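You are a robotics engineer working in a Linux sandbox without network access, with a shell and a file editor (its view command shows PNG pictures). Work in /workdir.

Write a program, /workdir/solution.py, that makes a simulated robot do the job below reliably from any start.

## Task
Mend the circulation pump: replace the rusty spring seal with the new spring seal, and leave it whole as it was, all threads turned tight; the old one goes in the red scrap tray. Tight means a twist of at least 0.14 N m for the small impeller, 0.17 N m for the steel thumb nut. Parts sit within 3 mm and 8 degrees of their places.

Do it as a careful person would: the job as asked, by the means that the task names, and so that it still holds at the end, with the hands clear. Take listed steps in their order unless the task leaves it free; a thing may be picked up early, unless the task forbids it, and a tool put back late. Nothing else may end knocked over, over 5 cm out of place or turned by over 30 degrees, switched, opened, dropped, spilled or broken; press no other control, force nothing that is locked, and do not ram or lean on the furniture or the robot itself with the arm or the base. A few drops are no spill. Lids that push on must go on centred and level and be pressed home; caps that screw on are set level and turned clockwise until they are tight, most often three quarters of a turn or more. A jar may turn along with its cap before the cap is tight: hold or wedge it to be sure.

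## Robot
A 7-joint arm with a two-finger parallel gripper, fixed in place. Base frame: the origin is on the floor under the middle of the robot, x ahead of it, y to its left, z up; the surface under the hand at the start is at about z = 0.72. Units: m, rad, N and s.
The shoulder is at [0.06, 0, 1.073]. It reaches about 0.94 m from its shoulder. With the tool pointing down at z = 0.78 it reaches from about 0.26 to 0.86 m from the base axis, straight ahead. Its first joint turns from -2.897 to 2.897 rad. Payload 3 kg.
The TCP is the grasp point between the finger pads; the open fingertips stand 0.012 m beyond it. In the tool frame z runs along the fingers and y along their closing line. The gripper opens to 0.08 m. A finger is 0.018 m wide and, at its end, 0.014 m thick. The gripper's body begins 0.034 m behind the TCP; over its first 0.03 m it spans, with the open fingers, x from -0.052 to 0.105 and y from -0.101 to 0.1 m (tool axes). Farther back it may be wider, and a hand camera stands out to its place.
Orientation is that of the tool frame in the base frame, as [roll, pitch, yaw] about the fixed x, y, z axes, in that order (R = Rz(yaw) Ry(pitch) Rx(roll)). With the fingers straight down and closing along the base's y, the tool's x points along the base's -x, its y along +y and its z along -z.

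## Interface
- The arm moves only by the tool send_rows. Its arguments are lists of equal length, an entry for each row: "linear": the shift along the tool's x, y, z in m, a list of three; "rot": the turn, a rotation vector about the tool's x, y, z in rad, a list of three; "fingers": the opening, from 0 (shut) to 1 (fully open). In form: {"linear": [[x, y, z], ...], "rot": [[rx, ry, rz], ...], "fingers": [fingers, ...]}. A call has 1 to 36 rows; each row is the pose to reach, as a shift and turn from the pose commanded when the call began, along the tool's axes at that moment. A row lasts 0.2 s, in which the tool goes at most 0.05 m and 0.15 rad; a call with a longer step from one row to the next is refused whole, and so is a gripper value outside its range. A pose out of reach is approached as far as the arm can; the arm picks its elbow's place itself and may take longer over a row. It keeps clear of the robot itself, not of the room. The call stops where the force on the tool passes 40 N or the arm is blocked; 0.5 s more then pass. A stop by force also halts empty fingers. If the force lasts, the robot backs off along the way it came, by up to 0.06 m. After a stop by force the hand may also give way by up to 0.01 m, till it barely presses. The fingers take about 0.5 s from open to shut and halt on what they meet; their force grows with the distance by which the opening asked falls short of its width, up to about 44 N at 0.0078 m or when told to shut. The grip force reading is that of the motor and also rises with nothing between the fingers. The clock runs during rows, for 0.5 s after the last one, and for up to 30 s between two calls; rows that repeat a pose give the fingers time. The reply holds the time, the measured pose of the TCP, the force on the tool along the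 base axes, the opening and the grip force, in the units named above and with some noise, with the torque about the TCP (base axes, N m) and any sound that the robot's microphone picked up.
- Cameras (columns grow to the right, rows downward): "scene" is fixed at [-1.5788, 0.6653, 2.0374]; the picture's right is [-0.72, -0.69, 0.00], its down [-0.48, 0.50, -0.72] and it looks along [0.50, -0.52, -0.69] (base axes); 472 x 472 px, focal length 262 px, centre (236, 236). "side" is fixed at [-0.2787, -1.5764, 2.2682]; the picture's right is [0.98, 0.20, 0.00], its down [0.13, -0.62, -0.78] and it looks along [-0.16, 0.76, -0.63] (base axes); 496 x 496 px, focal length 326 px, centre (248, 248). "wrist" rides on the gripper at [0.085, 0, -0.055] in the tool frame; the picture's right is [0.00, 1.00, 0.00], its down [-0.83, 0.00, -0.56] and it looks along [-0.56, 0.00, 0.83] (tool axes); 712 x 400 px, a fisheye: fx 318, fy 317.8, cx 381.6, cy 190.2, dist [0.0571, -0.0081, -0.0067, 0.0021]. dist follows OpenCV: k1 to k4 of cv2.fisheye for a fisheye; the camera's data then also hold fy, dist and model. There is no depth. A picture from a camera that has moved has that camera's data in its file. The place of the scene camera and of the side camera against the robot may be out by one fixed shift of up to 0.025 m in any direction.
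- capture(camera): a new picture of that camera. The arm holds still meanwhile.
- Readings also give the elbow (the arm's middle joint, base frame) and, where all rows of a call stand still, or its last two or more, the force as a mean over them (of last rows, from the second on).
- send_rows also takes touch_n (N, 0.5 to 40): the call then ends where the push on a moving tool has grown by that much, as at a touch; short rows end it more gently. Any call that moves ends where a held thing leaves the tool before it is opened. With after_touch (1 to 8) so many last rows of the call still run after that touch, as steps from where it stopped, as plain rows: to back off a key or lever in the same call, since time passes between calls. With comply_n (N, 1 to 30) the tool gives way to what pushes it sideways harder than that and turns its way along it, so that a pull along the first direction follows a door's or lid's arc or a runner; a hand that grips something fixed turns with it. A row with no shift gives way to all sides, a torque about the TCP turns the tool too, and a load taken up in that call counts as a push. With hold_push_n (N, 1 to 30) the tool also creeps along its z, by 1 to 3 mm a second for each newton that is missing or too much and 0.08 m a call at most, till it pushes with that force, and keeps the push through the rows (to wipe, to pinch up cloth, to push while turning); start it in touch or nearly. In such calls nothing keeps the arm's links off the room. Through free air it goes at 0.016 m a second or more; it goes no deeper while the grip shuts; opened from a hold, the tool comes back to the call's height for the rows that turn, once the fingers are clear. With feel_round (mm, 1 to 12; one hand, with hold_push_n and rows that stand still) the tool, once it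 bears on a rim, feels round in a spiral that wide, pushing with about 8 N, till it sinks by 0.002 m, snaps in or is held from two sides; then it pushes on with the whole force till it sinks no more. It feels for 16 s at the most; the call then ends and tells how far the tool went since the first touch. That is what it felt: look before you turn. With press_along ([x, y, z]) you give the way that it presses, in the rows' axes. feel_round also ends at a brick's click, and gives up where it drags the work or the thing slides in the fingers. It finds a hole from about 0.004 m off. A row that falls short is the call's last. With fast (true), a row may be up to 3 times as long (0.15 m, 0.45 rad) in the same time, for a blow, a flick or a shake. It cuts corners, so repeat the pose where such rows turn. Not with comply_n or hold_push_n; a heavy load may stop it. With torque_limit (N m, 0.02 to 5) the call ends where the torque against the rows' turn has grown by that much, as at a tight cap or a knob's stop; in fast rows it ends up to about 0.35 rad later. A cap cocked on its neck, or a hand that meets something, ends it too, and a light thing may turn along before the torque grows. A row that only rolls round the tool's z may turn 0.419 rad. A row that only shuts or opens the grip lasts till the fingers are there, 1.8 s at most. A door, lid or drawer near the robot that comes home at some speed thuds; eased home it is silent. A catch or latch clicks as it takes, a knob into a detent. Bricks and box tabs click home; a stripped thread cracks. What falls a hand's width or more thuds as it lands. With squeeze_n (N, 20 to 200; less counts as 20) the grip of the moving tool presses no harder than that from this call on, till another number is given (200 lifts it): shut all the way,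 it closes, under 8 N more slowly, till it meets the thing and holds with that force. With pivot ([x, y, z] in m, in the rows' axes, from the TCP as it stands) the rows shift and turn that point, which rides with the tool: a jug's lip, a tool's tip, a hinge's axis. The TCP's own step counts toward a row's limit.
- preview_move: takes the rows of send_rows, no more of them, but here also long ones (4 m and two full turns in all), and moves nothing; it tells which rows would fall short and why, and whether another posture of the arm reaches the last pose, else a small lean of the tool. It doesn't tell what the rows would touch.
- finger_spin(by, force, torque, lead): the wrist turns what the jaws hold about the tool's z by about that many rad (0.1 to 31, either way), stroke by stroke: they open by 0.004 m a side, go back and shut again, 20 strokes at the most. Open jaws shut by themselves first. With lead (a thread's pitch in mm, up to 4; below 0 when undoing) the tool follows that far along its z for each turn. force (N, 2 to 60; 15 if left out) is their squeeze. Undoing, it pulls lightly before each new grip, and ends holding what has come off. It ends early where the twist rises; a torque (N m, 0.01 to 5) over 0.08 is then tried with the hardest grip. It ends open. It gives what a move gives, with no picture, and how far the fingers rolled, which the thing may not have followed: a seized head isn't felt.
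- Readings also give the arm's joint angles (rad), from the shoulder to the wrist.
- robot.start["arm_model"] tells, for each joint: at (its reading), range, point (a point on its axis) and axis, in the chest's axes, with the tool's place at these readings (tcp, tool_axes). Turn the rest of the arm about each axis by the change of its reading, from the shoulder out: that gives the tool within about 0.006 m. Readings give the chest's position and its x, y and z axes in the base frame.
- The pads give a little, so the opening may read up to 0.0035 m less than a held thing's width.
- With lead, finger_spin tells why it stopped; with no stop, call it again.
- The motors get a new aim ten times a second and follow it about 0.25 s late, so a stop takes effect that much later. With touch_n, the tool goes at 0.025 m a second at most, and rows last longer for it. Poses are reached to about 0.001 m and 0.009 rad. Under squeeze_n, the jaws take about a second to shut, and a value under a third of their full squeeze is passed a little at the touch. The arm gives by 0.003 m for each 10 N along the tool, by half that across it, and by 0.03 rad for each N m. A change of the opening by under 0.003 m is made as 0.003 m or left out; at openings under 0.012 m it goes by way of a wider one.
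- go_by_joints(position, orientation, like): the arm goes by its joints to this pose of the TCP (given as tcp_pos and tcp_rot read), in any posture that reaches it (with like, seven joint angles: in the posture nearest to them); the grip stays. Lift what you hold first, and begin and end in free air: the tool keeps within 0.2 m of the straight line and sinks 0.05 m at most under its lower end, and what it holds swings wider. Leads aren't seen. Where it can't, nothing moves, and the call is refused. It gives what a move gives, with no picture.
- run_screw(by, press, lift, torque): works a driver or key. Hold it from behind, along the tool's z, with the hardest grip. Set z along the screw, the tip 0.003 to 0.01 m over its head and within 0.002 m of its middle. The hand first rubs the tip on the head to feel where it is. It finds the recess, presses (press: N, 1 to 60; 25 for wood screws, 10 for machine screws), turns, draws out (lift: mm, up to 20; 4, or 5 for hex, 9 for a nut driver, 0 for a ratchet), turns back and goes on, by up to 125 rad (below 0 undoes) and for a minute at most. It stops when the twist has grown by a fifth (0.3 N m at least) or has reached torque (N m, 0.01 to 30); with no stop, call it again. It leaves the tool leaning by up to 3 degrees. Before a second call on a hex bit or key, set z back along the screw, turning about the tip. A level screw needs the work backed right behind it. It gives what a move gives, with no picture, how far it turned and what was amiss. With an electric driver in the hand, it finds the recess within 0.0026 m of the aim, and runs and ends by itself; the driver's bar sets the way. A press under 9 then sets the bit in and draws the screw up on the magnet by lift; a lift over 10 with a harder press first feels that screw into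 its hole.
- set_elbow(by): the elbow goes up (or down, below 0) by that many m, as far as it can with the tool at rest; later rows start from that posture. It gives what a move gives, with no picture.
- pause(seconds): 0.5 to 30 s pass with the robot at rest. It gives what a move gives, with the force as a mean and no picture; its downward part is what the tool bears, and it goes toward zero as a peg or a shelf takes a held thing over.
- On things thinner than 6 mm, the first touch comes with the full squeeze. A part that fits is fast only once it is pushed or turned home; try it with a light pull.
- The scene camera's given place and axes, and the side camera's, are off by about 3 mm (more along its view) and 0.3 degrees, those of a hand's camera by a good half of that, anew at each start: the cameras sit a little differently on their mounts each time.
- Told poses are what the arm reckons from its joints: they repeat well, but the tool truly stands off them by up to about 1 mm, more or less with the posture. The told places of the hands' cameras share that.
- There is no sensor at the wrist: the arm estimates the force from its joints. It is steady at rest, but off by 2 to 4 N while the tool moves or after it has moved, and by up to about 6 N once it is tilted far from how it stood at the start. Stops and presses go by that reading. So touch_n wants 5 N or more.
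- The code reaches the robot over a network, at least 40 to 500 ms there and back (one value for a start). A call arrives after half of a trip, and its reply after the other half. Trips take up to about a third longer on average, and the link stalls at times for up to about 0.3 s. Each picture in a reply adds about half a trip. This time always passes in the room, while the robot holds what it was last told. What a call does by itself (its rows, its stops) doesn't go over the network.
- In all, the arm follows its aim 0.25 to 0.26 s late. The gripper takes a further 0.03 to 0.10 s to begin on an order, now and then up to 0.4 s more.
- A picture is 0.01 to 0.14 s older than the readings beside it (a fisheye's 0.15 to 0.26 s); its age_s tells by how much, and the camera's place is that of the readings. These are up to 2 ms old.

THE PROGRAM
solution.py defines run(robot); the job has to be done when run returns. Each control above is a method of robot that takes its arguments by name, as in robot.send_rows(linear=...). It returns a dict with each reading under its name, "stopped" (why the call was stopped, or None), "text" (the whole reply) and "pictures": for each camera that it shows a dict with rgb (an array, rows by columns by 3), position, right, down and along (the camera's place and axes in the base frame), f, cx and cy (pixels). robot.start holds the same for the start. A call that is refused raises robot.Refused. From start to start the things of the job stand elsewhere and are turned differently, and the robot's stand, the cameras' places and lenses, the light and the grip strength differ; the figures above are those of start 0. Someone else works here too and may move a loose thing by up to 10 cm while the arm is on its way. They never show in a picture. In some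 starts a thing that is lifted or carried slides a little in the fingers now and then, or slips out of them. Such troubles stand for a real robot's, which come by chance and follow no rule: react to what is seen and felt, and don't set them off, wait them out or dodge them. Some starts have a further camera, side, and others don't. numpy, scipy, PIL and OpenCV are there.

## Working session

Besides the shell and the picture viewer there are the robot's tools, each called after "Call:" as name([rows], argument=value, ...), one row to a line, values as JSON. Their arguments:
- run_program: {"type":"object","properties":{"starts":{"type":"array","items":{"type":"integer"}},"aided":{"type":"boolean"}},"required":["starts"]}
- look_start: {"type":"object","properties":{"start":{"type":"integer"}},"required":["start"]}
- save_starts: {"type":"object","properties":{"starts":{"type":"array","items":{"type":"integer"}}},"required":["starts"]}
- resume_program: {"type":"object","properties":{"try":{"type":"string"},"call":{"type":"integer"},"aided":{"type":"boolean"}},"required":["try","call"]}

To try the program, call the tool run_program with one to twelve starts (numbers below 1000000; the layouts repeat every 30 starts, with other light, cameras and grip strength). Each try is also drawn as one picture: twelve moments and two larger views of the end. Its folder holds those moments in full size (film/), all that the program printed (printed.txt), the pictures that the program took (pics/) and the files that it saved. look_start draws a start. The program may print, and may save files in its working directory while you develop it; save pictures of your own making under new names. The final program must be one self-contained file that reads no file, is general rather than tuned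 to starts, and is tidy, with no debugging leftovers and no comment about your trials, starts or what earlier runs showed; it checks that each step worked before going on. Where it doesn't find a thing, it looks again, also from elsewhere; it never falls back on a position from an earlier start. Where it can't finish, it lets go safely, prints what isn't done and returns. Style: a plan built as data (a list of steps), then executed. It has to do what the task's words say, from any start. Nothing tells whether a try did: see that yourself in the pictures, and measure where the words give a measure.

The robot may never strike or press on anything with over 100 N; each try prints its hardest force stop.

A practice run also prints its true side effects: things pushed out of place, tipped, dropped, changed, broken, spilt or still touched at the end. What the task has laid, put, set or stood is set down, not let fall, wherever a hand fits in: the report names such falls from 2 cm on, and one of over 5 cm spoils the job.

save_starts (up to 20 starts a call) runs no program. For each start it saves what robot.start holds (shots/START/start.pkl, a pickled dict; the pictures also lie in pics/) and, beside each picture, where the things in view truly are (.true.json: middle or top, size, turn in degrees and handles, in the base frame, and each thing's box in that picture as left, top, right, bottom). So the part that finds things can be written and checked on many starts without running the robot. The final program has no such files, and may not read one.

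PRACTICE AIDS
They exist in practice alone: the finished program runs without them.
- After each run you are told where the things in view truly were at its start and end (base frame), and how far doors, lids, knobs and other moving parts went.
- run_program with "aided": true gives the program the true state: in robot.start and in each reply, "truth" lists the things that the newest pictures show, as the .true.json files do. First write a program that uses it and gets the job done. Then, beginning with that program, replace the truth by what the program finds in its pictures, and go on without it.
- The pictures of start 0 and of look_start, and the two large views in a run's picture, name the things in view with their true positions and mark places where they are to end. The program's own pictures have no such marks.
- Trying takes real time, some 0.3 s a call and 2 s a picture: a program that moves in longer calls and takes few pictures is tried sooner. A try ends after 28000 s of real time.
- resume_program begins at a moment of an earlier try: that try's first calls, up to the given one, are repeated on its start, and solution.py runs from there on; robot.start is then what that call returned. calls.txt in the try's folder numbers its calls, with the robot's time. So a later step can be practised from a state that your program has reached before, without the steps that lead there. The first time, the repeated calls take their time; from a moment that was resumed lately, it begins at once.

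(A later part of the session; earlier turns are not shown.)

```bash
cd /workdir && cat src/b_vision*
```

```text
# ---------------------------------------------------------------- pictures

class View:
    """A wrist picture that is read at points of the room."""

    def __init__(self, picture, tcp, axes, opening, mount):
        self.picture, self.tcp, self.axes, self.opening = picture, tcp, axes, opening
        log = np.log(np.asarray(picture["rgb"], np.float32) + 12)
        # Channels: lightness, redness, blueness.
        mix = np.float32([[1 / 3, 1 / 3, 1 / 3], [1, -1, 0], [-0.5, -0.5, 1]])
        self.colour = cv2.GaussianBlur(log @ mix.T, (0, 0), 0.9)
        self.slopes = [cv2.Sobel(self.colour, cv2.CV_32F, *way, scale=1 / 8) for way in ((1, 0), (0, 1))]
        self.set_mount(mount)

    def set_mount(self, mount):
        """Corrects the camera's told place by a shift and a turn in its own axes."""
        told = np.array([self.picture[key] for key in ("right", "down", "along")], float)
        self.eye = np.asarray(self.picture["position"], float) + mount[:3] @ told
        self.frame = Rotation.from_rotvec(mount[3:]).as_matrix() @ told

    def pixels(self, points):
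        lens = self.picture
        x, y, z = np.moveaxis((points - self.eye) @ self.frame.T, -1, 0)
        radius = np.hypot(x, y) + 1e-12
        angle = np.minimum(np.arctan2(radius, z), 1.4)
        bent = angle * np.polyval([*lens["dist"][::-1], 1], angle ** 2) / radius
        return np.stack([lens["cx"] + lens["f"] * bent * x, lens["cy"] + lens["fy"] * bent * y], -1)

    def sees(self, points):
        """Which points lie inside the picture and are not behind the fingers."""
        pixels, lens = self.pixels(points), self.picture
        seen = ((pixels > 2) & (pixels < np.array(self.colour.shape[1::-1]) - 3)).all(-1)
        seen &= np.hypot(pixels[..., 0] - lens["cx"], pixels[..., 1] - lens["cy"]) < 1.14 * lens["f"]
        eye = (self.eye - self.tcp) @ self.axes
        ray = (points - self.eye) @ self.axes + 1e-9
        for low, high in hand_boxes(self.opening)[:5]:
            a, b = (low - eye) / ray, (high - eye) / ray
            enter, leave = np.minimum(a, b).max(-1), np.maximum(a, b).min(-1)
            seen &= (enter > leave) | (enter > 0.99) | (leave < 0)
        return seen

    @staticmethod
    def sample(image, pixels):
        count = pixels.size // 2
        rows = np.resize(pixels.astype(np.float32), (count // 1024 + 1, 1024, 2))
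        values = cv2.remap(image, rows, None, cv2.INTER_LINEAR).reshape(-1, 3)
        return values[:count].reshape(*pixels.shape[:-1], 3)

    def colours(self, points):
        return self.sample(self.colour, self.pixels(points))

    def edges(self, points, tangents):
        """How fast the colour changes across and along the given lines."""
        pixels = self.pixels(points)
        way = self.pixels(points + 1e-4 * tangents) - pixels
        way /= np.linalg.norm(way, axis=-1, keepdims=True) + 1e-12
        dx, dy = (self.sample(slope, pixels) for slope in self.slopes)
        across, along = dx * way[..., 1:] - dy * way[..., :1], dx * way[..., :1] + dy * way[..., 1:]
        return np.linalg.norm(across, axis=-1), np.linalg.norm(along, axis=-1)


def hidden(points, eye, shape, pose):
    """Which points have the shape between them and the eye."""
    ray = eye - points
    covered = np.zeros(points.shape[:-1], bool)
    for drum in shape:
        middle = placed(pose, [drum.x, drum.y, 0])
        heights = middle[2] + np.array([drum.bottom + 3e-4, drum.top - 3e-4])
        low, high = (np.clip((z - points[..., 2]) / ray[..., 2], 0, 1) for z in heights)
        offset, flat = (middle - points)[..., :2], ray[..., :2]
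        nearest = np.clip((offset * flat).sum(-1) / ((flat ** 2).sum(-1) + 1e-12), low, high)
        gap = np.linalg.norm(offset - nearest[..., None] * flat, axis=-1)
        covered |= (high > low) & (gap < drum.radius - 3e-4)
    return covered


def outline(view, shape, pose):
    """Points and tangents of the rims and flanks that the view shows of a shape."""
    points, tangents = [], []
    for drum in (drum for drum in shape if not drum.plain):
        middle = placed(pose, [drum.x, drum.y, 0])
        for radius, z in ((drum.radius, drum.top), (drum.radius, drum.bottom), (drum.bore, drum.top)):
            angles = np.linspace(0, 2 * np.pi, int(min(radius / 2.5e-4, 90)), endpoint=False)
            points.append(middle + radius * heading(angles) + z * UP)
            tangents.append(heading(angles + np.pi / 2))
        dx, dy, _ = view.eye - middle
        if np.hypot(dx, dy) > 1.5 * drum.radius:
            heights = np.arange(drum.bottom + 0.001, drum.top, 0.002)[:, None] * UP
            for side in (-1, 1):
                angle = np.arctan2(dy, dx) + side * np.arccos(drum.radius / np.hypot(dx, dy))
                points.append(middle + drum.radius * heading(angle) + heights)
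                tangents.append(np.tile(UP, (len(heights), 1)))
    points, tangents = np.concatenate(points), np.concatenate(tangents)
    facing = ~hidden(points, view.eye, shape, pose)
    shown = facing & view.sees(points)
    return points[shown], tangents[shown], shown.sum() / max(facing.sum(), 1)


def fit(view, shape, pose, reach, free="xy", turn=0.1):
    """Slides the outline of a shape onto the picture's edges.

    free names the entries of the pose that may change (w is the yaw), by about reach or turn.
    Gives the best pose and how well it matches, from 0 (not at all) to 1.
    """
    pose = np.array(pose, float)
    columns = ["xyzw".index(name) for name in free]
    span = np.array([reach, reach, reach, turn])
    while True:
        points, tangents, share = outline(view, shape, pose)
        if share < 0.4:
            return pose, 0.0
        if span[0] < 2e-4:
            across, along = view.edges(points, tangents)
            return pose, float(np.mean((across ** 2 - along ** 2) / (across ** 2 + along ** 2 + 4e-4)))
        count = max(2, int(np.ceil(span[0] / 9e-4)))
        steps = np.zeros(((2 * count + 1) ** len(free), 4))
        steps[:, columns] = np.indices([2 * count + 1] * len(free)).reshape(len(free), -1).T - count
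        steps *= span / count
        cos, sin = np.cos(steps[:, None, 3:]), np.sin(steps[:, None, 3:])

        def turned(vectors):
            level = vectors * [1, 1, 0]
            return vectors + (cos - 1) * level + sin * np.cross(UP, level)

        moved = pose[:3] + steps[:, None, :3] + turned(points - pose[:3])
        across, along = view.edges(moved, turned(tangents))
        pose += steps[np.argmax(np.sqrt(np.maximum(across - 0.5 * along, 0) + 0.01).sum(1))]
        span = span / count * 0.8


def floor_grid(centre, half, cell, z):
    """A level square of points about a centre."""
    steps = np.arange(-half, half + cell / 2, cell)
    x, y = np.meshgrid(centre[0] + steps, centre[1] + steps, indexing="ij")
    return np.stack([x, y, np.full_like(x, z)], -1)


def ramp(values, zero, one):
    return np.clip((values - zero) / (one - zero), 0, 1)


def ring_mean(image, inner, outer, cell):
    """The mean of a map over a ring about each cell."""
    count = int(np.ceil(outer / cell))
    radius = cell * np.hypot(*np.mgrid[-count:count + 1, -count:count + 1])
    ring = ((radius >= inner) & (radius <= outer)).astype(np.float32)
    return cv2.filter2D(image.astype(np.float32), -1, ring / ring.sum(), borderType=cv2.BORDER_CONSTANT)


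def peaks(score, size, count):
    """The indices of the highest local maxima of a map."""
    where = np.argwhere(score == ndimage.maximum_filter(score, size))
    return [tuple(index) for index in where[np.argsort(-score[tuple(where.T)])[:count]]]


def spot_pump(view, level):
    """Looks for a black drum with three grey nuts over a blue plate. Gives a rough pose and a score."""
    cell = 0.003
    usual = np.median(view.colour[40:-80, 150:-100].reshape(-1, 3), axis=0)

    def layer(height):
        points = floor_grid(view.tcp, 0.66, cell, level + height)
        light, red, blue = np.moveaxis(view.colours(points) - usual, -1, 0)
        return points, light, red, blue, view.sees(points)

    _, light, red, blue, seen = layer(0.007)
    plate = ring_mean(seen * ramp(blue, 0.2, 0.45), 0.04, 0.09, cell)
    _, light, red, blue, seen = layer(0.122)
    black = np.where(seen, ramp(light, -0.6, -1.0) * ramp(blue, 0.55, 0.35), 0.5)
    drum = ring_mean(black, 0.018, 0.04, cell) * np.minimum(plate / 0.16, 1)
    drum *= 1 - ring_mean(black * seen, 0.075, 0.1, cell)
    points, light, red, blue, seen = layer(0.134)
    grey = np.where(seen, ramp(light, -0.8, -0.4) * ramp(blue, -0.04, 0.06) * ramp(blue, 0.5, 0.35), 0.3)
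    nut = ring_mean(grey, 0, 0.01, cell) - 0.6 * ring_mean(grey, 0.016, 0.022, cell)
    best, yaws = (None, 0.0), np.radians(np.arange(-180, 180, 2.0))
    near = np.indices((9, 9)).reshape(2, -1).T - 4
    arms = np.rint(heading(yaws[:, None] + STUD_ANGLES)[..., :2] * 0.058 / cell).astype(int)
    for peak in peaks(drum, 15, 4):
        centres = np.clip(peak + near, 21, len(nut) - 22)
        at = centres[:, None, None] + arms
        score = nut[at[..., 0], at[..., 1]].mean(-1) * drum[tuple(centres.T)][:, None]
        i, j = np.unravel_index(np.argmax(score), score.shape)
        if score[i, j] > best[1]:
            best = np.array([*points[tuple(centres[i])][:2], level, yaws[j]]), float(score[i, j])
    return best


def calibrate(views, pump):
    """Finds the pump's pose and the camera's mounting error from the nuts in several views.

    Gives both, and the largest miss of a well-seen nut in pixels.
    """
    tops = np.c_[STUDS, [0.134] * 3]
    mount = np.zeros(6)
    for reach in (0.012, 0.002):
        sightings = []
        for view in views:
            view.set_mount(mount)
            for stud, top in enumerate(placed(pump, tops)):
                pose, match = fit(view, NUT.shape, [*(top - 0.013 * UP), 0], reach)
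                if match > 0.3:
                    sightings.append((view, stud, view.pixels(pose[:3] + 0.013 * UP)))

        def misses(unknown):
            guess = placed(np.array([*unknown[:2], pump[2], unknown[2]]), tops)
            for view in views:
                view.set_mount(unknown[3:])
            off = [view.pixels(guess[stud]) - pixel for view, stud, pixel in sightings]
            return np.r_[np.ravel(off), unknown[3:6] / 0.004, unknown[6:] / 0.006]

        found = least_squares(misses, np.r_[pump[[0, 1, 3]], mount], loss="soft_l1", x_scale=0.001).x
        pump, mount = np.array([*found[:2], pump[2], found[2]]), found[3:]
    off = np.linalg.norm(misses(found)[:-6].reshape(-1, 2), axis=1)
    return pump, mount, off
```

```bash
cd /workdir && cat src/c_bench*
```

```text
# ---------------------------------------------------------------- the bench

class Bench:
    """The table top in the pump's frame, and what stands on it."""
    CELL, CORNER, SIZE = 0.003, np.array([-0.4, -0.8, 0.0]), (310, 534)

    def __init__(self, pump, views):
        self.pump, self.level = pump, pump[2]
        self.flat = self.CORNER + self.CELL * np.stack([*np.indices(self.SIZE), np.zeros(self.SIZE)], -1)
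        self.cells = placed(pump, self.flat)
        self.parts, self.tray = [], None
        self.learn_colour(views[0])
        self.chart(views)

    def learn_colour(self, view):
        """The table is the yellowest large surface round the jig."""
        near = self.cells[(abs(apart(self.cells, self.pump) - 0.15) < 0.05)]
        colours = view.colours(near)[view.sees(near)]
        colours = colours[colours[:, 1] < np.median(colours[:, 1]) + 0.25]
        self.colour = np.median(colours[colours[:, 2] <= np.percentile(colours[:, 2], 60)], axis=0)

    def tints(self, view, points):
        """The colours at these points against the table's, allowing for the view's exposure."""
        near = self.cells[::5, ::5][apart(self.cells[::5, ::5], view.tcp) < 0.3]
        tints = view.colours(near)[view.sees(near)] - self.colour
        bare = tints[(abs(tints[:, 1:]) < 0.06).all(1), 0]
        return view.colours(points) - self.colour - [np.median(bare) if len(bare) > 20 else 0, 0, 0]

    def chart(self, views):
        """Maps the table's outline and the slope of the leaflet or wall behind it."""
        bare, red = np.zeros((2, *self.SIZE), bool)
        for view in views:
            light, redness, blue = np.moveaxis(self.tints(view, self.cells), -1, 0)
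            seen = view.sees(self.cells)
            bare |= seen & (light > -0.9) & (abs(redness - 0.04) < 0.11) & (-0.22 < blue) & (blue < 0.06)
            red |= seen & (redness > 0.12)
        labels = ndimage.label(ndimage.binary_opening(bare | red, iterations=2))[0]
        radius = apart(self.cells, self.pump)
        table = labels == np.argmax(np.bincount(labels[(radius < 0.2) & (labels > 0)], minlength=1))
        jig = (abs(self.flat[..., :2]) < PLATE_HALF + 0.02).all(-1)
        table = ndimage.binary_fill_holes(ndimage.binary_closing(table | jig, np.ones((7, 7))))
        depth = self.flat[..., 0]
        behind = np.where(~table & (np.cumsum(table, 0) > 20), depth, np.inf).min(0)
        behind = ndimage.minimum_filter1d(np.where(behind > 0, behind, np.inf), 7)
        self.top = table & (depth < behind)
        self.backdrop = np.clip((depth - behind + 0.005) / np.tan(np.radians(22)), 0, 0.3)
        self.rim_gap = ndimage.distance_transform_edt(self.top) * self.CELL
        self.span = self.flat[self.top][:, 1].min(), self.flat[self.top][:, 1].max()

    def lookup(self, chart, points):
        index = np.rint((local(self.pump, points) - self.CORNER)[..., :2] / self.CELL).astype(int)
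        return chart[np.clip(index[..., 0], 0, self.SIZE[0] - 1), np.clip(index[..., 1], 0, self.SIZE[1] - 1)]

    def in_tray(self, points, margin=0.0):
        if self.tray is None:
            return np.zeros(np.shape(points)[:-1], bool)
        return (abs(local(self.tray, points)[..., :2]) < TRAY_HALF + margin).all(-1)

    def support(self, points):
        """The height on which a loose part would stand at these points."""
        on_plate = (abs(local(self.pump, points)[..., :2]) < PLATE_HALF).all(-1)
        return self.level + np.where(on_plate, PLATE_TOP, TRAY_FLOOR * self.in_tray(points))

    def solids(self, without=None):
        return [(JIG, self.pump)] + [(part.kind.shape, part.pose) for part in self.parts
                                     if part is not without and part.pose is not None]

    def heights(self, margin, without=None):
        """The height of everything over the table, each thing grown sideways by the margin."""
        heights = self.support(self.cells) - self.level + self.backdrop
        heights[self.in_tray(self.cells) & ~self.in_tray(self.cells, -0.006)] = TRAY_RIM
        for shape, pose in self.solids(without):
            near = apart(self.cells, pose) < 0.085
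            cells, tops = self.cells[near], heights[near]
            for drum in shape:
                inside = apart(cells, placed(pose, [drum.x, drum.y, 0])) < drum.radius + self.CELL / 2
                tops[inside] = np.maximum(tops[inside], pose[2] + drum.top - self.level)
            heights[near] = tops
        disc = cv2.getStructuringElement(cv2.MORPH_ELLIPSE, (2 * round(margin / self.CELL) + 1,) * 2)
        return self.level + cv2.dilate(heights, disc)

    def clearance(self, heights, tcps, axes, points):
        """For each pose of the tool, how far the given points of it stand over the heights."""
        room = np.asarray(tcps)[..., None, :] + points @ np.swapaxes(axes, -1, -2)
        return (room[..., 2] - self.lookup(heights, room)).min(-1)

    def free_spots(self, part, shoulder):
        """Places on the table for a part. Those cost least that are near, roomy and far from the edges."""
        cells, gap, radius = self.cells[::4, ::4], self.rim_gap[::4, ::4], part.kind.radius
        free = (gap > radius + 0.005) & ~self.in_tray(cells, radius + 0.01)
        free &= (abs(self.flat[::4, ::4, :2]) > PLATE_HALF + radius + 0.005).any(-1)
        wishes = [(0.08, gap), (0.15, apart(cells, self.pump)), (apart(cells, shoulder), 0.68)]
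        if part.kind is HOUSING:
            wishes.append((0.18, apart(cells, self.tray)))
        for other in self.parts:
            pose = other.spot if other.fitted else other.pose
            if other is not part and pose is not None:
                touching = radius + other.kind.radius
                free &= other.fitted | (apart(cells, pose) > touching + 0.012)
                wishes.append((0.16 if HOUSING in (part.kind, other.kind) else touching + 0.04, apart(cells, pose)))
        costs = apart(cells, part.home) + 3 * sum(np.maximum(least - given, 0) for least, given in wishes)
        return cells[free], costs[free]

    def tray_spots(self):
        """Places on the tray's floor; the middle costs least."""
        spots = floor_grid([0, 0], 0.02, 0.01, TRAY_FLOOR).reshape(-1, 3)
        return placed(self.tray, spots), 3 * apart(spots, [0, 0])

    def find_tray(self, view):
        """Updates the tray's pose if the view shows the whole of it."""
        outlines = []
        for height in (0.002, TRAY_RIM):
            points = self.cells + height * UP
            red = view.sees(points) & (self.tints(view, points)[..., 1] > 0.45) & (self.backdrop < 0.1)
            labels, count = ndimage.label(ndimage.binary_closing(red, iterations=2))
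            if not count:
                return False
            blob = self.cells[labels == 1 + np.argmax(np.bincount(labels.ravel())[1:])]
            outlines.append(cv2.convexHull(np.float32(1000 * blob[:, :2])))
        area, common = cv2.intersectConvexConvex(*outlines)
        if area < 0.75 * 4e6 * TRAY_HALF.prod():
            return False
        centre, size, angle = cv2.minAreaRect(common)
        if abs(np.sort(size)[::-1] / 1000 - 2 * TRAY_HALF).max() > 0.012:
            return False
        self.tray = np.array([*np.divide(centre, 1000), self.level, np.radians(angle + 90 * (size[1] > size[0]))])
        return True

    def likeness(self, view, kind, points):
        """How well the colours at these points suit a kind of part, from 0 to 1."""
        low, high = np.transpose(kind.tint)
        tints = self.tints(view, points)
        return ramp(np.minimum(tints - low, high - tints) / [0.2, 0.04, 0.04], -0.5, 0.5).min(-1)

    def in_sight(self, view, points, without):
        seen = view.sees(points)
        for shape, pose in self.solids(without):
            if max(drum.top for drum in shape) + pose[2] > self.level + 0.04:
                seen &= ~hidden(points, view.eye, shape, pose)
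        return seen

    def match(self, view, kind, pose, reach):
        """Fits a part that stands near this pose. Gives its pose, or None if it does not show there."""
        pose, edges = fit(view, kind.shape, pose, reach)
        if kind.keyed:
            pose, edges = fit(view, kind.shape, self.face_about(view, kind, pose), 0.003, "xyw")
        inner, outer, height = kind.face
        face = pose[:3] + (inner + outer) / 2 * heading(np.arange(24) * np.pi / 12) + height * UP
        colour = self.likeness(view, kind, face).mean()
        return (pose, edges + 0.3 * colour) if edges > 0.4 and colour > 0.4 else (None, 0.0)

    def face_about(self, view, kind, pose):
        """Turns a pose so that the lugs and the outlet of the part fall on its colour."""
        body = [drum for drum in kind.shape if not drum.x]
        lugs = np.array([(drum.x + dx, drum.y + dy, drum.top) for drum in kind.shape if drum.x
                         for dx, dy in ((0.006, 0), (-0.006, 0), (0, 0.006), (0, -0.006))])
        poses = [np.array([*pose[:3], yaw]) for yaw in np.radians(np.arange(-180, 180, 2.0))]
        points = np.array([placed(turned, lugs) for turned in poses])
        ground = view.eye + (points - view.eye) * ((pose[2] - view.eye[2]) / (points - view.eye)[..., 2:])
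        telling = view.sees(points) & ~hidden(ground, view.eye, body, pose)
        score = np.where(telling, self.likeness(view, kind, points), 0.6).mean(1)
        return poses[np.argmax(ndimage.uniform_filter1d(score, 3, mode="wrap"))]

    def find(self, view, part, centre, radius):
        """Looks for a loose part within a radius of a centre and updates its pose."""
        kind, cell = part.kind, 0.002
        inner, outer, height = kind.face
        points = floor_grid(centre, radius + outer + 0.02, cell, self.level)
        feet = points + (self.support(points) - self.level)[..., None] * UP
        like = self.likeness(view, kind, feet + height * UP) * self.in_sight(view, feet + height * UP, part)
        score = ring_mean(like, inner, outer, cell) - 0.7 * ring_mean(like, outer + 0.012, outer + 0.018, cell)
        score *= (apart(points, centre) < radius) & self.lookup(ndimage.binary_dilation(self.top, iterations=3), points)
        for other in self.parts:
            if other is not part and other.kind is kind and other.pose is not None and not other.fitted:
                score *= apart(points, other.pose) > 0.018
        found = [self.match(view, kind, [*feet[peak], 0], 0.003 + outer / 5)
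                 for peak in peaks(score, 9, 4) if score[peak] > 0.25]
        pose, _ = max(found, key=lambda one: one[1], default=(None, 0))
        if pose is not None:
            part.pose = pose
        return pose is not None

    def review(self, view):
        """Brings the tray and the loose parts up to date. Gives the parts that the view shows."""
        self.find_tray(view)
        loose = [part for part in self.parts if not part.fitted and part.pose is not None
                 and apart(part.pose, view.tcp) < 0.25
                 and self.in_sight(view, part.pose[None, :3] + part.kind.height * UP, part)[0]]
        shown = [part for part in loose if self.find(view, part, part.pose, 0.012)]
        return shown + [part for part in loose if part not in shown and self.find(view, part, part.pose, 0.125)]
```

```bash
cd /workdir && cat src/d_arm* src/f_plan*
```

```text
# ---------------------------------------------------------------- the arm

class Arm:
    """Moves the hand, and keeps track of the pose that the robot was last told.

    A row is a shift and a turn in the tool's axes, and an opening. The wrist angle is that of
    the last joint from the middle of its range; it grows as the hand turns clockwise.
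    """
    SWING = 2.45
    ROLL_PER_ROW = 0.41

    def __init__(self, robot):
        model = robot.start["arm_model"]
        self.robot, self.wrist_middle = robot, np.mean(model["range"][-1])
        self.shoulder = np.add(robot.start["chest position"], model["point"][1])
        self.read(robot.start)
        self.aim_at_reading()
        self.opening, self.tilt = self.width, np.arctan2(-self.axes[2, 0], -self.axes[2, 2])
        self.load = None

    def read(self, reply):
        self.tcp = np.array(reply["tcp_pos"], float)
        self.axes = Rotation.from_euler("xyz", reply["tcp_rot"]).as_matrix()
        self.width, self.wrist = reply["width"], reply["joint angles"][-1] - self.wrist_middle

    def aim_at_reading(self):
        self.aim, self.aim_axes = self.tcp, self.axes
        self.yaw = np.arctan2(-self.axes[0, 1], self.axes[1, 1])

    def bearing(self, points):
        offset = np.asarray(points)[..., :2] - self.shoulder[:2]
        return np.arctan2(offset[..., 1], offset[..., 0])

    def turn_to(self, tcps, yaws):
        """The turn that brings the hand to a yaw at a place, and the wrist angle there."""
        unturned = self.wrist + wrap(self.bearing(tcps) - self.bearing(self.tcp))
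        wrist = wrap(unturned + self.yaw - yaws)
        return unturned - wrist, wrist

    def yaw_for(self, tcp, wrist):
        """The yaw that the hand has at a place with this wrist angle."""
        return self.yaw + self.turn_to(tcp, self.yaw)[1] - wrist

    def stretch(self, tcps, axes):
        """How much of its length the arm needs for these poses of the tool."""
        along = axes[..., 2]
        wrist = tcps - 0.207 * along - self.shoulder
        outward = wrist - (wrist * along).sum(-1, keepdims=True) * along
        outward /= np.linalg.norm(outward, axis=-1, keepdims=True)
        return np.linalg.norm(wrist - 0.088 * outward, axis=-1) / 0.712

    def send(self, rows, **options):
        """Runs one call. Tells whether it ended at the touch or the torque that was asked for."""
        rows = np.array(rows, float)
        reply = self.robot.send_rows(linear=rows[:, :3].tolist(), rot=rows[:, 3:6].tolist(),
                                     fingers=np.clip(rows[:, 6] / FULL_OPENING, 0, 1).tolist(), **options)
        self.read(reply)
        self.opening, stop = rows[-1, 6], reply["stopped"] or ""
        shift = self.aim_axes @ rows[-1, :3]
        if "row's line" in stop:
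            self.aim = self.aim + shift * (shift @ (self.tcp - self.aim)) / (shift @ shift + 1e-12)
        elif stop or "hold_push_n" in options:
            self.aim_at_reading()
        else:
            self.aim = self.aim + shift
            self.aim_axes = self.aim_axes @ Rotation.from_rotvec(rows[-1, 3:6]).as_matrix()
            self.yaw = np.arctan2(-self.aim_axes[0, 1], self.aim_axes[1, 1])
        if self.load and ("left the tool" in stop or self.width < self.load - 0.004):
            raise Slipped("the part has left the fingers")
        if np.linalg.norm(self.tcp - self.aim) > 0.012:
            self.aim_at_reading()
            raise Setback("the arm has fallen short")
        if stop and "asked" not in stop and "hold_push_n" not in options:
            raise Setback(stop)
        return bool(stop)

    def path(self, tcp, yaw, tilt, step):
        """Poses [x, y, z, yaw, tilt] along a straight line from the present aim on."""
        start = np.array([*self.aim, self.yaw, self.tilt])
        goal = np.array([*tcp, self.yaw + (0 if yaw is None else self.turn_to(tcp, yaw)[0]),
                         self.tilt if tilt is None else tilt])
        count = max(np.linalg.norm((goal - start)[:3]) / step, np.linalg.norm((goal - start)[3:]) / 0.125, 1)
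        return np.linspace(start, goal, int(np.ceil(count)) + 1)

    def move(self, tcp, yaw=None, tilt=None, opening=None, step=0.047, **options):
        """Goes along a straight line and comes to rest. Tells whether a touch ended the move."""
        path = self.path(tcp, yaw, tilt, step)
        path = np.vstack([path[1:], path[-1]])
        for poses in np.array_split(path, int(np.ceil(len(path) / 24))):
            turns = Rotation.from_matrix(self.aim_axes.T @ tool_axes(poses[:, 3], poses[:, 4])).as_rotvec()
            openings = np.full(len(poses), self.opening if opening is None else opening)
            try:
                if self.send(np.c_[(poses[:, :3] - self.aim) @ self.aim_axes, turns, openings], **options):
                    return True
            except Setback:
                self.tilt = np.arctan2(-self.axes[2, 0], -self.axes[2, 2])
                raise
            self.tilt = poses[-1, 4]
        if not options:
            self.ease_aim_to_reading()
        return False

    def ease_aim_to_reading(self):
        """Keeps the reckoned aim from drifting away from the robot's own."""
        off = Rotation.from_matrix(self.aim_axes.T @ self.axes).as_rotvec()
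        self.aim = self.aim + 0.3 * (self.tcp - self.aim)
        self.aim_axes = self.aim_axes @ Rotation.from_rotvec(0.3 * off).as_matrix()

    def settle(self, tcp, yaw=None):
        """Goes to a place in free air and trims away what it misses by."""
        self.move(tcp, yaw, 0.0)
        for _ in range(2):
            if apart(tcp, self.tcp) > 0.0005:
                self.move(self.aim + 0.7 * (tcp - self.tcp))

    def rise(self, z, **options):
        return self.move([*self.aim[:2], z], **options)

    def lower(self, z, force=6.0, slow=0.018):
        """Goes down by feel, the last stretch slowly. Tells whether a touch ended the move."""
        return any(self.move([*self.aim[:2], goal], step=step, touch_n=force)
                   for goal, step in ((z + slow, 0.005), (z, 0.0015)) if self.aim[2] > goal + 0.001)

    def set_fingers(self, opening, **options):
        self.send([(0, 0, 0, 0, 0, 0, opening)], **options)

    def roll_angles(self, angle, per_row):
        count = int(np.ceil(abs(angle) / per_row + 1e-6))
        return np.arange(1, count + 1) * angle / count

    def roll(self, angle, per_row=ROLL_PER_ROW, **options):
        """Turns the hand clockwise on the spot. Tells whether the torque ended the turn."""
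        return self.send([(0, 0, 0, 0, 0, a, self.opening) for a in self.roll_angles(angle, per_row)], **options)

    def stroke(self, way, rise, shut, wide=None):
        """Grips, turns over the wrist's whole swing and follows the thread; with wide, lets go and turns back."""
        angles = self.roll_angles(way * self.SWING - self.wrist, self.ROLL_PER_ROW)
        rows = [(0, 0, shut), *((0, angle, shut) for angle in angles), (rise, angles[-1], shut)]
        if wide:
            back = angles[-1] + self.roll_angles(-2 * way * self.SWING, self.ROLL_PER_ROW)
            rows += [(rise, angle, wide) for angle in (angles[-1], *back)]
        self.send([(0, 0, -up, 0, 0, angle, opening) for up, angle, opening in rows])


# ---------------------------------------------------------------- the plan

class Step(NamedTuple):
    skill: object
    part: str = ""

    def __str__(self):
        return f"{self.skill.__name__.replace('_', ' ')} {self.part}".strip()


PLAN = [
    Step(Mechanic.survey),
    *(Step(skill, part) for part in (*NUTS, "housing", "wear ring", "impeller")
      for skill in (Mechanic.take_off, Mechanic.park)),
    Step(Mechanic.take_off, "rusty seal"),
    Step(Mechanic.scrap, "rusty seal"),
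    Step(Mechanic.put_on, "new seal"),
    Step(Mechanic.put_on, "impeller"),
    Step(Mechanic.tighten, "impeller"),
    Step(Mechanic.put_on, "wear ring"),
    Step(Mechanic.put_on, "housing"),
    *(Step(Mechanic.put_on, nut) for nut in NUTS),
    *(Step(Mechanic.tighten, nut) for nut in NUTS),
    Step(Mechanic.scrap, "rusty seal"),
    Step(Mechanic.withdraw),
]


def run(robot):
    mechanic = Mechanic(robot)
    for index, step in enumerate(PLAN):
        setback = mechanic.perform(step)
        if setback:
            mechanic.give_up()
            print("Not done:", "; ".join(map(str, PLAN[index:])))
            return
    print("The pump is mended, and the rusty seal is in the scrap tray.")
```

```bash
cd /workdir && cat src/e_mech*
```

```text
# ---------------------------------------------------------------- the work

@dataclass
class Hold:
    """How a part sits in the hand."""
    part: Part
    offset: np.ndarray       # its origin in the tool frame
    turn: float              # its yaw less the hand's
    seen: np.ndarray = None  # its origin as the wrist camera makes it out


NUTS = ("left nut", "right nut", "rear nut")
KINDS = {**dict.fromkeys(NUTS, NUT), "housing": HOUSING, "wear ring": RING, "impeller": IMPELLER,
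         "rusty seal": OLD_SEAL, "new seal": NEW_SEAL}


class Mechanic:
    """The skills that the plan is made of."""
    HOVER = 0.06
    TILTS = np.radians([0, -15, -28, -40, -52, 14, 28])
    LOOKOUTS = ((-0.02, 0.16, 0), (-0.02, -0.12, 0), (-0.02, 0.36, 0), (0.02, 0.1, -1), (0.02, -0.08, 1),
                (-0.08, 0.0, 0))

    def __init__(self, robot):
        self.robot, self.arm = robot, Arm(robot)
        self.mount, self.bench, self.hold, self.parts = np.zeros(6), None, None, {}

    # ------------------------------------------------------------ looking

    def look(self):
        picture = self.robot.capture(camera="wrist")["pictures"]["wrist"]
        return View(picture, self.arm.tcp, self.arm.axes, self.arm.width, self.mount)

    def look_from(self, tcp, yaw, tilt=-0.3):
        """Looks from a place, or from as near to it as the arm reaches with ease."""
        while self.arm.stretch(tcp, tool_axes(yaw, tilt)) > 0.96:
            tcp = tcp - 0.01 * heading(self.arm.bearing(tcp))
        if self.bench:
            self.travel(tcp, yaw, tilt)
        else:
            self.arm.move(tcp, yaw, tilt)
        return self.look()

    def look_about(self, near=None):
        """Yields views of the table, first those of a likely place."""
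        pump, (right, left) = self.bench.pump, self.bench.span
        likely = [] if near is None else [(*local(pump, near[:3])[:2], 0)]
        for u, v, side in [*likely, *self.LOOKOUTS]:
            place = [np.clip(u, -0.1, 0.03), np.clip(v, right + 0.08, left - 0.13), 0.22]
            yield self.look_from(placed(pump, place), pump[3] + side * 1.3)

    def search(self, part, near=None):
        for view in self.look_about(near):
            self.bench.review(view)
            if self.bench.find(view, part, view.tcp, 0.26):
                return
        raise Setback("a part is not to be seen on the table")

    def search_tray(self):
        if not any(self.bench.find_tray(view) for view in self.look_about(self.bench.tray)):
            raise Setback("the red tray is not to be seen")

    def find_pump(self):
        """Gives the pump's rough pose and a view of it from above."""
        arm, ahead = self.arm, self.arm.bearing(self.arm.tcp)
        for swing in (None, 0.0, 0.6, 1.2, 0.4, -0.4, -1.2):
            if swing is None:
                view = self.look()
            else:
                view = self.look_from(arm.shoulder + 0.45 * heading(ahead + swing) + 0.03 * UP, ahead + swing, 0.0)
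            pump, score = spot_pump(view, TABLE_GUESS)
            if score > 0.15:
                bearing = arm.bearing(pump)
                view = self.look_from(placed(np.array([*pump[:3], bearing]), [-0.07, -0.05, 0.35]), bearing)
                pump, score = spot_pump(view, TABLE_GUESS)
                if score > 0.3:
                    return pump, view
        raise Setback("the pump is not to be seen")

    # ------------------------------------------------------------ getting about

    def travel(self, tcp, yaw, tilt=0.0, opening=None):
        """Takes the hand up, across and down, high enough to clear everything on the way."""
        arm, bench = self.arm, self.bench
        points = hand_points(max(arm.opening, opening or 0))
        if self.hold:
            rim = self.hold.offset + self.hold.part.kind.radius * heading(np.arange(24) * np.pi / 12)
            points = np.vstack([points, rim])
        heights = bench.heights(0.012)
        if apart(tcp, arm.aim) > 0.03:  # a loose part may have been moved into the way
            heights = np.maximum(heights, bench.level + HOUSING.height)
        path = arm.path(tcp, yaw, tilt, 0.01)
        room = bench.clearance(heights, path[:, :3], tool_axes(path[:, 3], path[:, 4]), points)
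        floor = (path[:, 2] - room).max() + 0.014
        if floor > arm.aim[2] + 0.001:
            arm.rise(floor)
        arm.move([*tcp[:2], max(tcp[2], floor)], yaw, tilt, opening)
        if floor > tcp[2] + 0.001:
            arm.move(tcp, step=0.035)

    def choose_hand(self, part, feet, costs, tilts):
        """The best foot, yaw and tilt for the hand to hold a part that stands on one of the feet."""
        arm, bench, kind = self.arm, self.bench, part.kind
        yaws, tilts = (grid.ravel() for grid in np.meshgrid(arm.yaw + np.arange(24) * np.pi / 12, tilts))
        axes, points = tool_axes(yaws, tilts), hand_points(kind.opening)
        charts = {margin: bench.heights(margin, part) for margin in (0.003, 0.012)}
        best, choice = np.inf, None
        for index in np.argsort(costs)[:150]:
            if costs[index] > best:
                break
            foot = feet[index]
            tcps = foot + kind.grip_height(tilts)[:, None] * UP
            free, roomy = (bench.clearance(chart + margin * (chart > foot[2] + 0.005), tcps, axes, points) > 0
                           for margin, chart in charts.items())
            turns, wrists = arm.turn_to(tcps, yaws)
            free &= (abs(wrists) < arm.SWING) & (arm.stretch(tcps, axes) < 1)
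            if kind.keyed and not self.hold:
                free &= abs(arm.turn_to(part.home, yaws + part.home[3] - part.pose[3])[1]) < arm.SWING
            total = costs[index] + 0.15 * ~roomy + 0.01 * abs(turns) + 0.3 * (tilts != 0) + 0.2 * abs(tilts)
            pick = np.argmin(np.where(free, total, np.inf))
            if free[pick] and total[pick] < best:
                best, choice = total[pick], (foot, yaws[pick], tilts[pick])
        if choice is None:
            raise Setback("there is no room for the hand")
        return choice

    def hovers_over(self, foot, yaw, tilt):
        arm = self.arm
        return apart(foot, arm.tcp) < 0.015 and abs(wrap(yaw - arm.yaw)) < 0.1 and abs(tilt - arm.tilt) < 0.1

    # ------------------------------------------------------------ holding

    def grip(self, part):
        """Shuts the fingers on a part. Tells whether they have it."""
        arm, kind = self.arm, part.kind
        arm.set_fingers(kind.width - 0.008)
        if not -0.0038 < arm.width - kind.width < 0.002:
            arm.set_fingers(kind.opening)
            return False
        offset = (part.pose[:3] - arm.tcp) @ arm.axes * [1, 0, 1]
        self.hold, arm.load, part.pose = Hold(part, offset, part.pose[3] - arm.yaw), kind.width, None
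        return True

    def held_pose(self, offset=None):
        offset = self.hold.offset if offset is None else offset
        return np.array([*(self.arm.tcp + self.arm.axes @ offset), self.arm.yaw + self.hold.turn])

    def let_go(self):
        part = self.hold.part
        part.pose, self.hold, self.arm.load = self.held_pose(), None, None
        self.arm.set_fingers(part.kind.opening)

    def note_hold(self):
        """Takes down how a part that was just gripped looks in the hand. Tells whether it sits well."""
        pose, _ = self.bench.match(self.look(), self.hold.part.kind, self.held_pose(), 0.005)
        if pose is None or apart(pose, self.held_pose()) > 0.003:
            return False
        self.hold.seen, self.hold.turn = (pose[:3] - self.arm.tcp) @ self.arm.axes, pose[3] - self.arm.yaw
        return True

    def recheck_hold(self):
        """Measures how far the part has slid or turned in the fingers. Tells whether it still sits well."""
        hold, kind = self.hold, self.hold.part.kind
        before = self.held_pose(hold.seen)
        pose, match = fit(self.look(), kind.shape, before, 0.007, "zw" if kind.keyed else "z", 0.15)
        if match < 0.35:
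            return False
        slide = (pose - before)[:3] @ self.arm.axes
        hold.offset, hold.seen, hold.turn = hold.offset + slide, hold.seen + slide, hold.turn + (pose - before)[3]
        return hold.offset[2] < kind.grip + 0.004

    def note_slip(self):
        """Gives up the hold of a part that has fallen, and finds it again."""
        part, where = self.hold.part, self.held_pose()
        self.hold, self.arm.load, part.fitted = None, None, False
        self.arm.move(self.arm.aim + 0.02 * UP, opening=part.kind.opening)
        if apart(where, part.home) < 0.02 and self.feel_top(part) > -0.001:
            part.fitted = True
        else:
            part.pose = None
            self.search(part, where)

    # ------------------------------------------------------------ loose parts

    def pick_up(self, part):
        """Grips a loose part, with the hand tilted where there is no other way."""
        arm, bench, kind = self.arm, self.bench, part.kind
        fresh = False
        for _ in range(12):
            if part.pose is None:
                self.search(part)
            foot, yaw, tilt = self.choose_hand(part, [part.pose[:3]], [0.0], self.TILTS)
            tcp = foot + kind.grip_height(tilt) * UP
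            if fresh and self.hovers_over(foot, yaw, tilt):
                arm.move(tcp + self.HOVER * UP, opening=kind.opening)
                arm.lower(tcp[2], slow=0.008)
                if arm.tcp[2] < tcp[2] + 0.0025 and self.grip(part):
                    if self.note_hold():
                        return
                    self.let_go()
            self.travel(tcp + self.HOVER * UP, yaw, tilt, kind.opening)
            fresh = part in bench.review(self.look())
            if not fresh:
                part.pose = None
                self.search(part, foot)
        raise Setback("a loose part cannot be gripped")

    def set_down(self, spots):
        """Stands the held part on the best of the places that spots() gives, and looks where it is."""
        arm, bench, part = self.arm, self.bench, self.hold.part
        tilt, looked = arm.tilt, False
        for _ in range(6):
            feet, costs = spots()
            costs = costs - 0.03 * (looked & (apart(feet, arm.tcp) < 0.006))
            foot, yaw, _ = self.choose_hand(part, feet, costs, [tilt])
            tcp = foot - tool_axes(yaw, tilt) @ self.hold.offset
            if looked and self.hovers_over(foot, yaw, tilt):
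                arm.move(tcp + self.HOVER * UP)
                arm.lower(tcp[2] - 0.005)
                if arm.tcp[2] < tcp[2] + 0.0075:
                    self.let_go()
                    part.pose[2] = foot[2]
                    arm.rise(tcp[2] + self.HOVER)
                    if part not in bench.review(self.look()):
                        part.pose = None
                        self.search(part, foot)
                    return
            self.travel(tcp + self.HOVER * UP, yaw, tilt)
            bench.review(self.look())
            looked = True
        raise Setback("there is no place to set a part down")

    def put_aside(self):
        part = self.hold.part
        self.set_down(lambda: self.bench.free_spots(part, self.arm.shoulder))

    def take(self, part):
        """Gets a part into the hand, from wherever it is."""
        if not self.hold:
            self.take_off(part) if part.fitted else self.pick_up(part)

    # ------------------------------------------------------------ at the pump

    def reach_round(self, part, way=0):
        """Puts the open fingers round a fitted part, with the wrist wound up for a turn that way."""
        arm, kind = self.arm, part.kind
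        tcp = part.pose[:3] + kind.grip * UP
        yaw = arm.yaw_for(tcp, -way * arm.SWING) if way else part.home[3]
        self.travel(tcp + 0.022 * UP, yaw, 0.0, kind.opening)
        arm.settle(tcp + 0.022 * UP)
        if arm.lower(tcp[2], slow=0.0) and arm.tcp[2] > tcp[2] + 0.002:
            raise Setback("something is in the way of the fingers")

    def feel_top(self, part):
        """Presses the fingertips on a part's place. Gives how far its top stands over where it belongs."""
        arm, kind = self.arm, part.kind
        tcp = part.home[:3] + (kind.height + FINGERTIP) * UP
        above = tcp + (kind.rest + 0.016) * UP
        self.travel(above, arm.yaw if kind.turns else part.home[3], 0.0, kind.feeler)
        arm.settle(above)
        arm.lower(tcp[2] - 0.004 - 0.0004 * kind.push, kind.push, slow=kind.rest + 0.014)
        height = arm.tcp[2] - tcp[2]
        part.pose = part.home + [0, 0, max(height, 0), 0]
        arm.rise(above[2])
        return height

    def unscrew(self, part):
        """Turns a part until a light pull lifts it off its thread."""
        arm, kind = self.arm, part.kind
        rise = kind.rest * arm.SWING / (np.pi * kind.turns)
        top = part.home[2] + kind.rest
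        self.reach_round(part, -1)
        for _ in range(int(2 * kind.rest / rise) + 3):
            step = np.clip(top - part.pose[2], 0, rise)
            if top - part.pose[2] > 1.3 * rise:
                arm.stroke(-1, step, kind.width - 0.008, kind.opening)
                part.pose = part.pose + [0, 0, step, 0]
                continue
            arm.stroke(-1, step, kind.width - 0.008)
            part.pose, z = part.pose + [0, 0, step, 0], arm.aim[2]
            if not self.grip(part):
                raise Setback("the fingers have lost a threaded part")
            if not arm.rise(z + 0.007, step=0.0012, touch_n=7):
                return
            arm.rise(z)
            self.let_go()
            part.pose[:2] = part.home[:2]
            arm.roll(arm.SWING - arm.wrist)
        raise Setback("a thread does not come undone")

    def offer(self, part):
        """Lowers the held part onto its stud, shaft or seat until it rests there."""
        arm, kind, hold = self.arm, part.kind, self.hold
        above = part.home[:3] + (kind.entry + 0.012) * UP

        def hand():
            yaw = arm.yaw_for(above, -arm.SWING) if kind.turns else part.home[3] - kind.keyed * hold.turn
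            return above - tool_axes(yaw) @ hold.offset, yaw

        def height():
            return self.held_pose()[2] - part.home[2] - kind.rest

        self.travel(*hand())
        if not self.recheck_hold():
            return False
        arm.settle(*hand())
        arm.lower(arm.aim[2] - height() - 0.005, 7.0, slow=0.022)
        if height() > 0.002:
            self.recheck_hold()
        if height() > 0.002:
            arm.send([(0, 0, 0, 0, 0, 0, arm.opening)] * 3, hold_push_n=8, feel_round=4)
            arm.lower(arm.aim[2] - height() - 0.005, 7.0)
        return height() < 0.002

    def mount_part(self, part):
        """Fetches a loose part and brings it onto its place, still held."""
        for _ in range(5):
            self.take(part)
            if self.arm.tilt == 0 and self.hold.seen is not None and self.offer(part):
                return
            self.put_aside()
        raise Setback("a part does not go onto its place")

    # ------------------------------------------------------------ steps of the plan

    def survey(self):
        """Measures the pump, the camera's mounting and the table, and finds the tray and the new seal."""
        arm, self.bench = self.arm, None
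        pump, first = self.find_pump()
        views = [self.look_from(placed(pump, [-0.08, 0.16, 0.38]), pump[3]), first]
        views += [self.look_from(placed(pump, [0, 0, 0.21]), pump[3] + turn, 0.0) for turn in (1.57, 0, -1.57)]
        pump, self.mount, misses = calibrate(views, pump)
        if (misses < 2.5).sum() < 8:
            raise Setback("the pump's nuts are not seen clearly")
        top = NUT.seat + NUT.height + FINGERTIP
        arm.move(placed(pump, [*STUDS[0], top + 0.03]), opening=0.0)
        if not arm.lower(pump[2] + top - 0.012):
            raise Setback("no nut is felt where it is seen")
        pump[2] = arm.tcp[2] - top
        arm.move(arm.aim + 0.04 * UP, opening=NUT.opening)
        pump, self.mount, _ = calibrate(views, pump)

        bench = self.bench = Bench(pump, views)
        places = dict(zip(NUTS, STUDS))
        for name, kind in KINDS.items():
            home = np.array([*placed(pump, [*places.get(name, (0, 0)), kind.seat]), pump[3]])
            self.parts[name] = Part(kind, home) if kind is NEW_SEAL else Part(kind, home, home.copy())
        bench.parts, seal, housing = list(self.parts.values()), self.parts["new seal"], self.parts["housing"]
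        seal.fitted = False
        if not any(bench.find_tray(view) for view in views[:2]):
            self.search_tray()
        if not any(bench.find(view, seal, view.tcp, 0.3) for view in views):
            self.search(seal)
        feet, costs = bench.free_spots(housing, arm.shoulder)
        housing.spot = feet[np.argmin(costs)] if len(feet) else None

    def take_off(self, part):
        """Unscrews or lifts a part off the pump."""
        arm, kind = self.arm, part.kind
        if not part.fitted:
            return
        if kind.turns:
            self.unscrew(part)
        else:
            self.reach_round(part)
            if not self.grip(part):
                raise Setback("a part is not where it belongs")
        z = arm.aim[2]
        if arm.rise(part.home[2] + kind.grip + kind.entry + 0.008, step=0.004, touch_n=30):
            arm.rise(z, step=0.004)
            self.let_go()
            raise Setback("a part does not come off")
        part.fitted = False

    def park(self, part):
        """Stands a part on the table, out of the way."""
        if self.hold or part.fitted or part.pose is None or part.pose[2] > self.bench.level + 0.02:
            self.take(part)
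            self.put_aside()

    def scrap(self, part):
        """Stands a part in the red tray, unless it is seen to be there."""
        for _ in range(4):
            self.search_tray()
            if not self.hold and not part.fitted:
                if not self.bench.find(self.look(), part, self.bench.tray, 0.2):
                    self.search(part, part.pose)
                if self.bench.in_tray(part.pose[:3], -0.01):
                    return
            self.take(part)
            self.set_down(self.bench.tray_spots)
        raise Setback("the part is not in the tray")

    def put_on(self, part):
        """Puts a part in its place, and presses or screws it home."""
        arm, kind = self.arm, part.kind
        if not part.fitted:
            self.mount_part(part)
            if kind.turns:
                arm.rise(arm.aim[2] - 0.0007)
                arm.stroke(1, -0.0007, arm.opening)
            else:
                arm.lower(part.home[2] + self.hold.offset[2] - 0.003 - 0.0004 * kind.push, kind.push, slow=0.03)
            self.let_go()
            part.fitted, part.pose = True, np.array([*part.home[:2], part.pose[2], part.home[3]])
        elif kind.turns:
            self.reach_round(part, 1)
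        if kind.turns:
            self.run_down(part)
        if abs(self.feel_top(part)) > 0.0018:
            self.take_off(part)
            raise Setback("a part does not go home")

    def run_down(self, part):
        """Spins a part down its thread with a light grip, which slips once it is home."""
        arm, kind = self.arm, part.kind
        drop = kind.rest * arm.SWING / (np.pi * kind.turns)
        arm.roll(-arm.SWING - arm.wrist)
        arm.move(part.pose[:3] + kind.grip * UP)
        for _ in range(int(np.ceil(kind.rest / drop))):
            step = np.clip(part.pose[2] - part.home[2], 0, drop)
            arm.stroke(1, -step, kind.width - 0.005, kind.opening)
            part.pose = part.pose - [0, 0, step, 0]

    def tighten(self, part):
        """Turns a part on with a hard grip until the wrist feels more than the twist that counts as tight."""
        arm, kind = self.arm, part.kind
        self.reach_round(part, 1)
        for _ in range(4):
            arm.set_fingers(0.0, squeeze_n=45)
            arm.roll(2.4, 0.12)
            arm.set_fingers(kind.opening)
            arm.roll(-1.0)
            arm.set_fingers(0.0)
            tight = arm.roll(0.9, 0.03, torque_limit=kind.twist + 0.07)
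            arm.set_fingers(kind.opening, squeeze_n=200)
            if tight:
                return
            arm.roll(-arm.SWING - arm.wrist)
        raise Setback("a thread does not come tight")

    def withdraw(self):
        """Lifts the hand clear, and checks that the pump is whole."""
        pump = self.bench.pump
        view = self.look_from(placed(pump, [0, 0, 0.25]), pump[3])
        if any(fit(view, NUT.shape, self.parts[nut].home, 0.002)[1] < 0.25 for nut in NUTS):
            raise Setback("the pump does not look whole")

    # ------------------------------------------------------------ carrying out

    def perform(self, step):
        """Does a step, again after a setback. Gives the last setback if it never works out."""
        slipped = False
        for _ in range(5):
            try:
                if slipped and self.hold:
                    self.note_slip()
                step.skill(self, *([self.parts[step.part]] if step.part else []))
                return None
            except (Setback, self.robot.Refused) as error:
                setback, slipped = error, isinstance(error, Slipped)
                print(f"{step}: {setback}")
        return setback

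    def give_up(self):
        """Sets down what is in the hand and lifts the hand clear."""
        try:
            if self.hold:
                self.put_aside()
            self.arm.rise(max(self.arm.aim[2], TABLE_GUESS + 0.25))
        except (Setback, self.robot.Refused) as setback:
            print(f"The hand cannot be cleared: {setback}")
```

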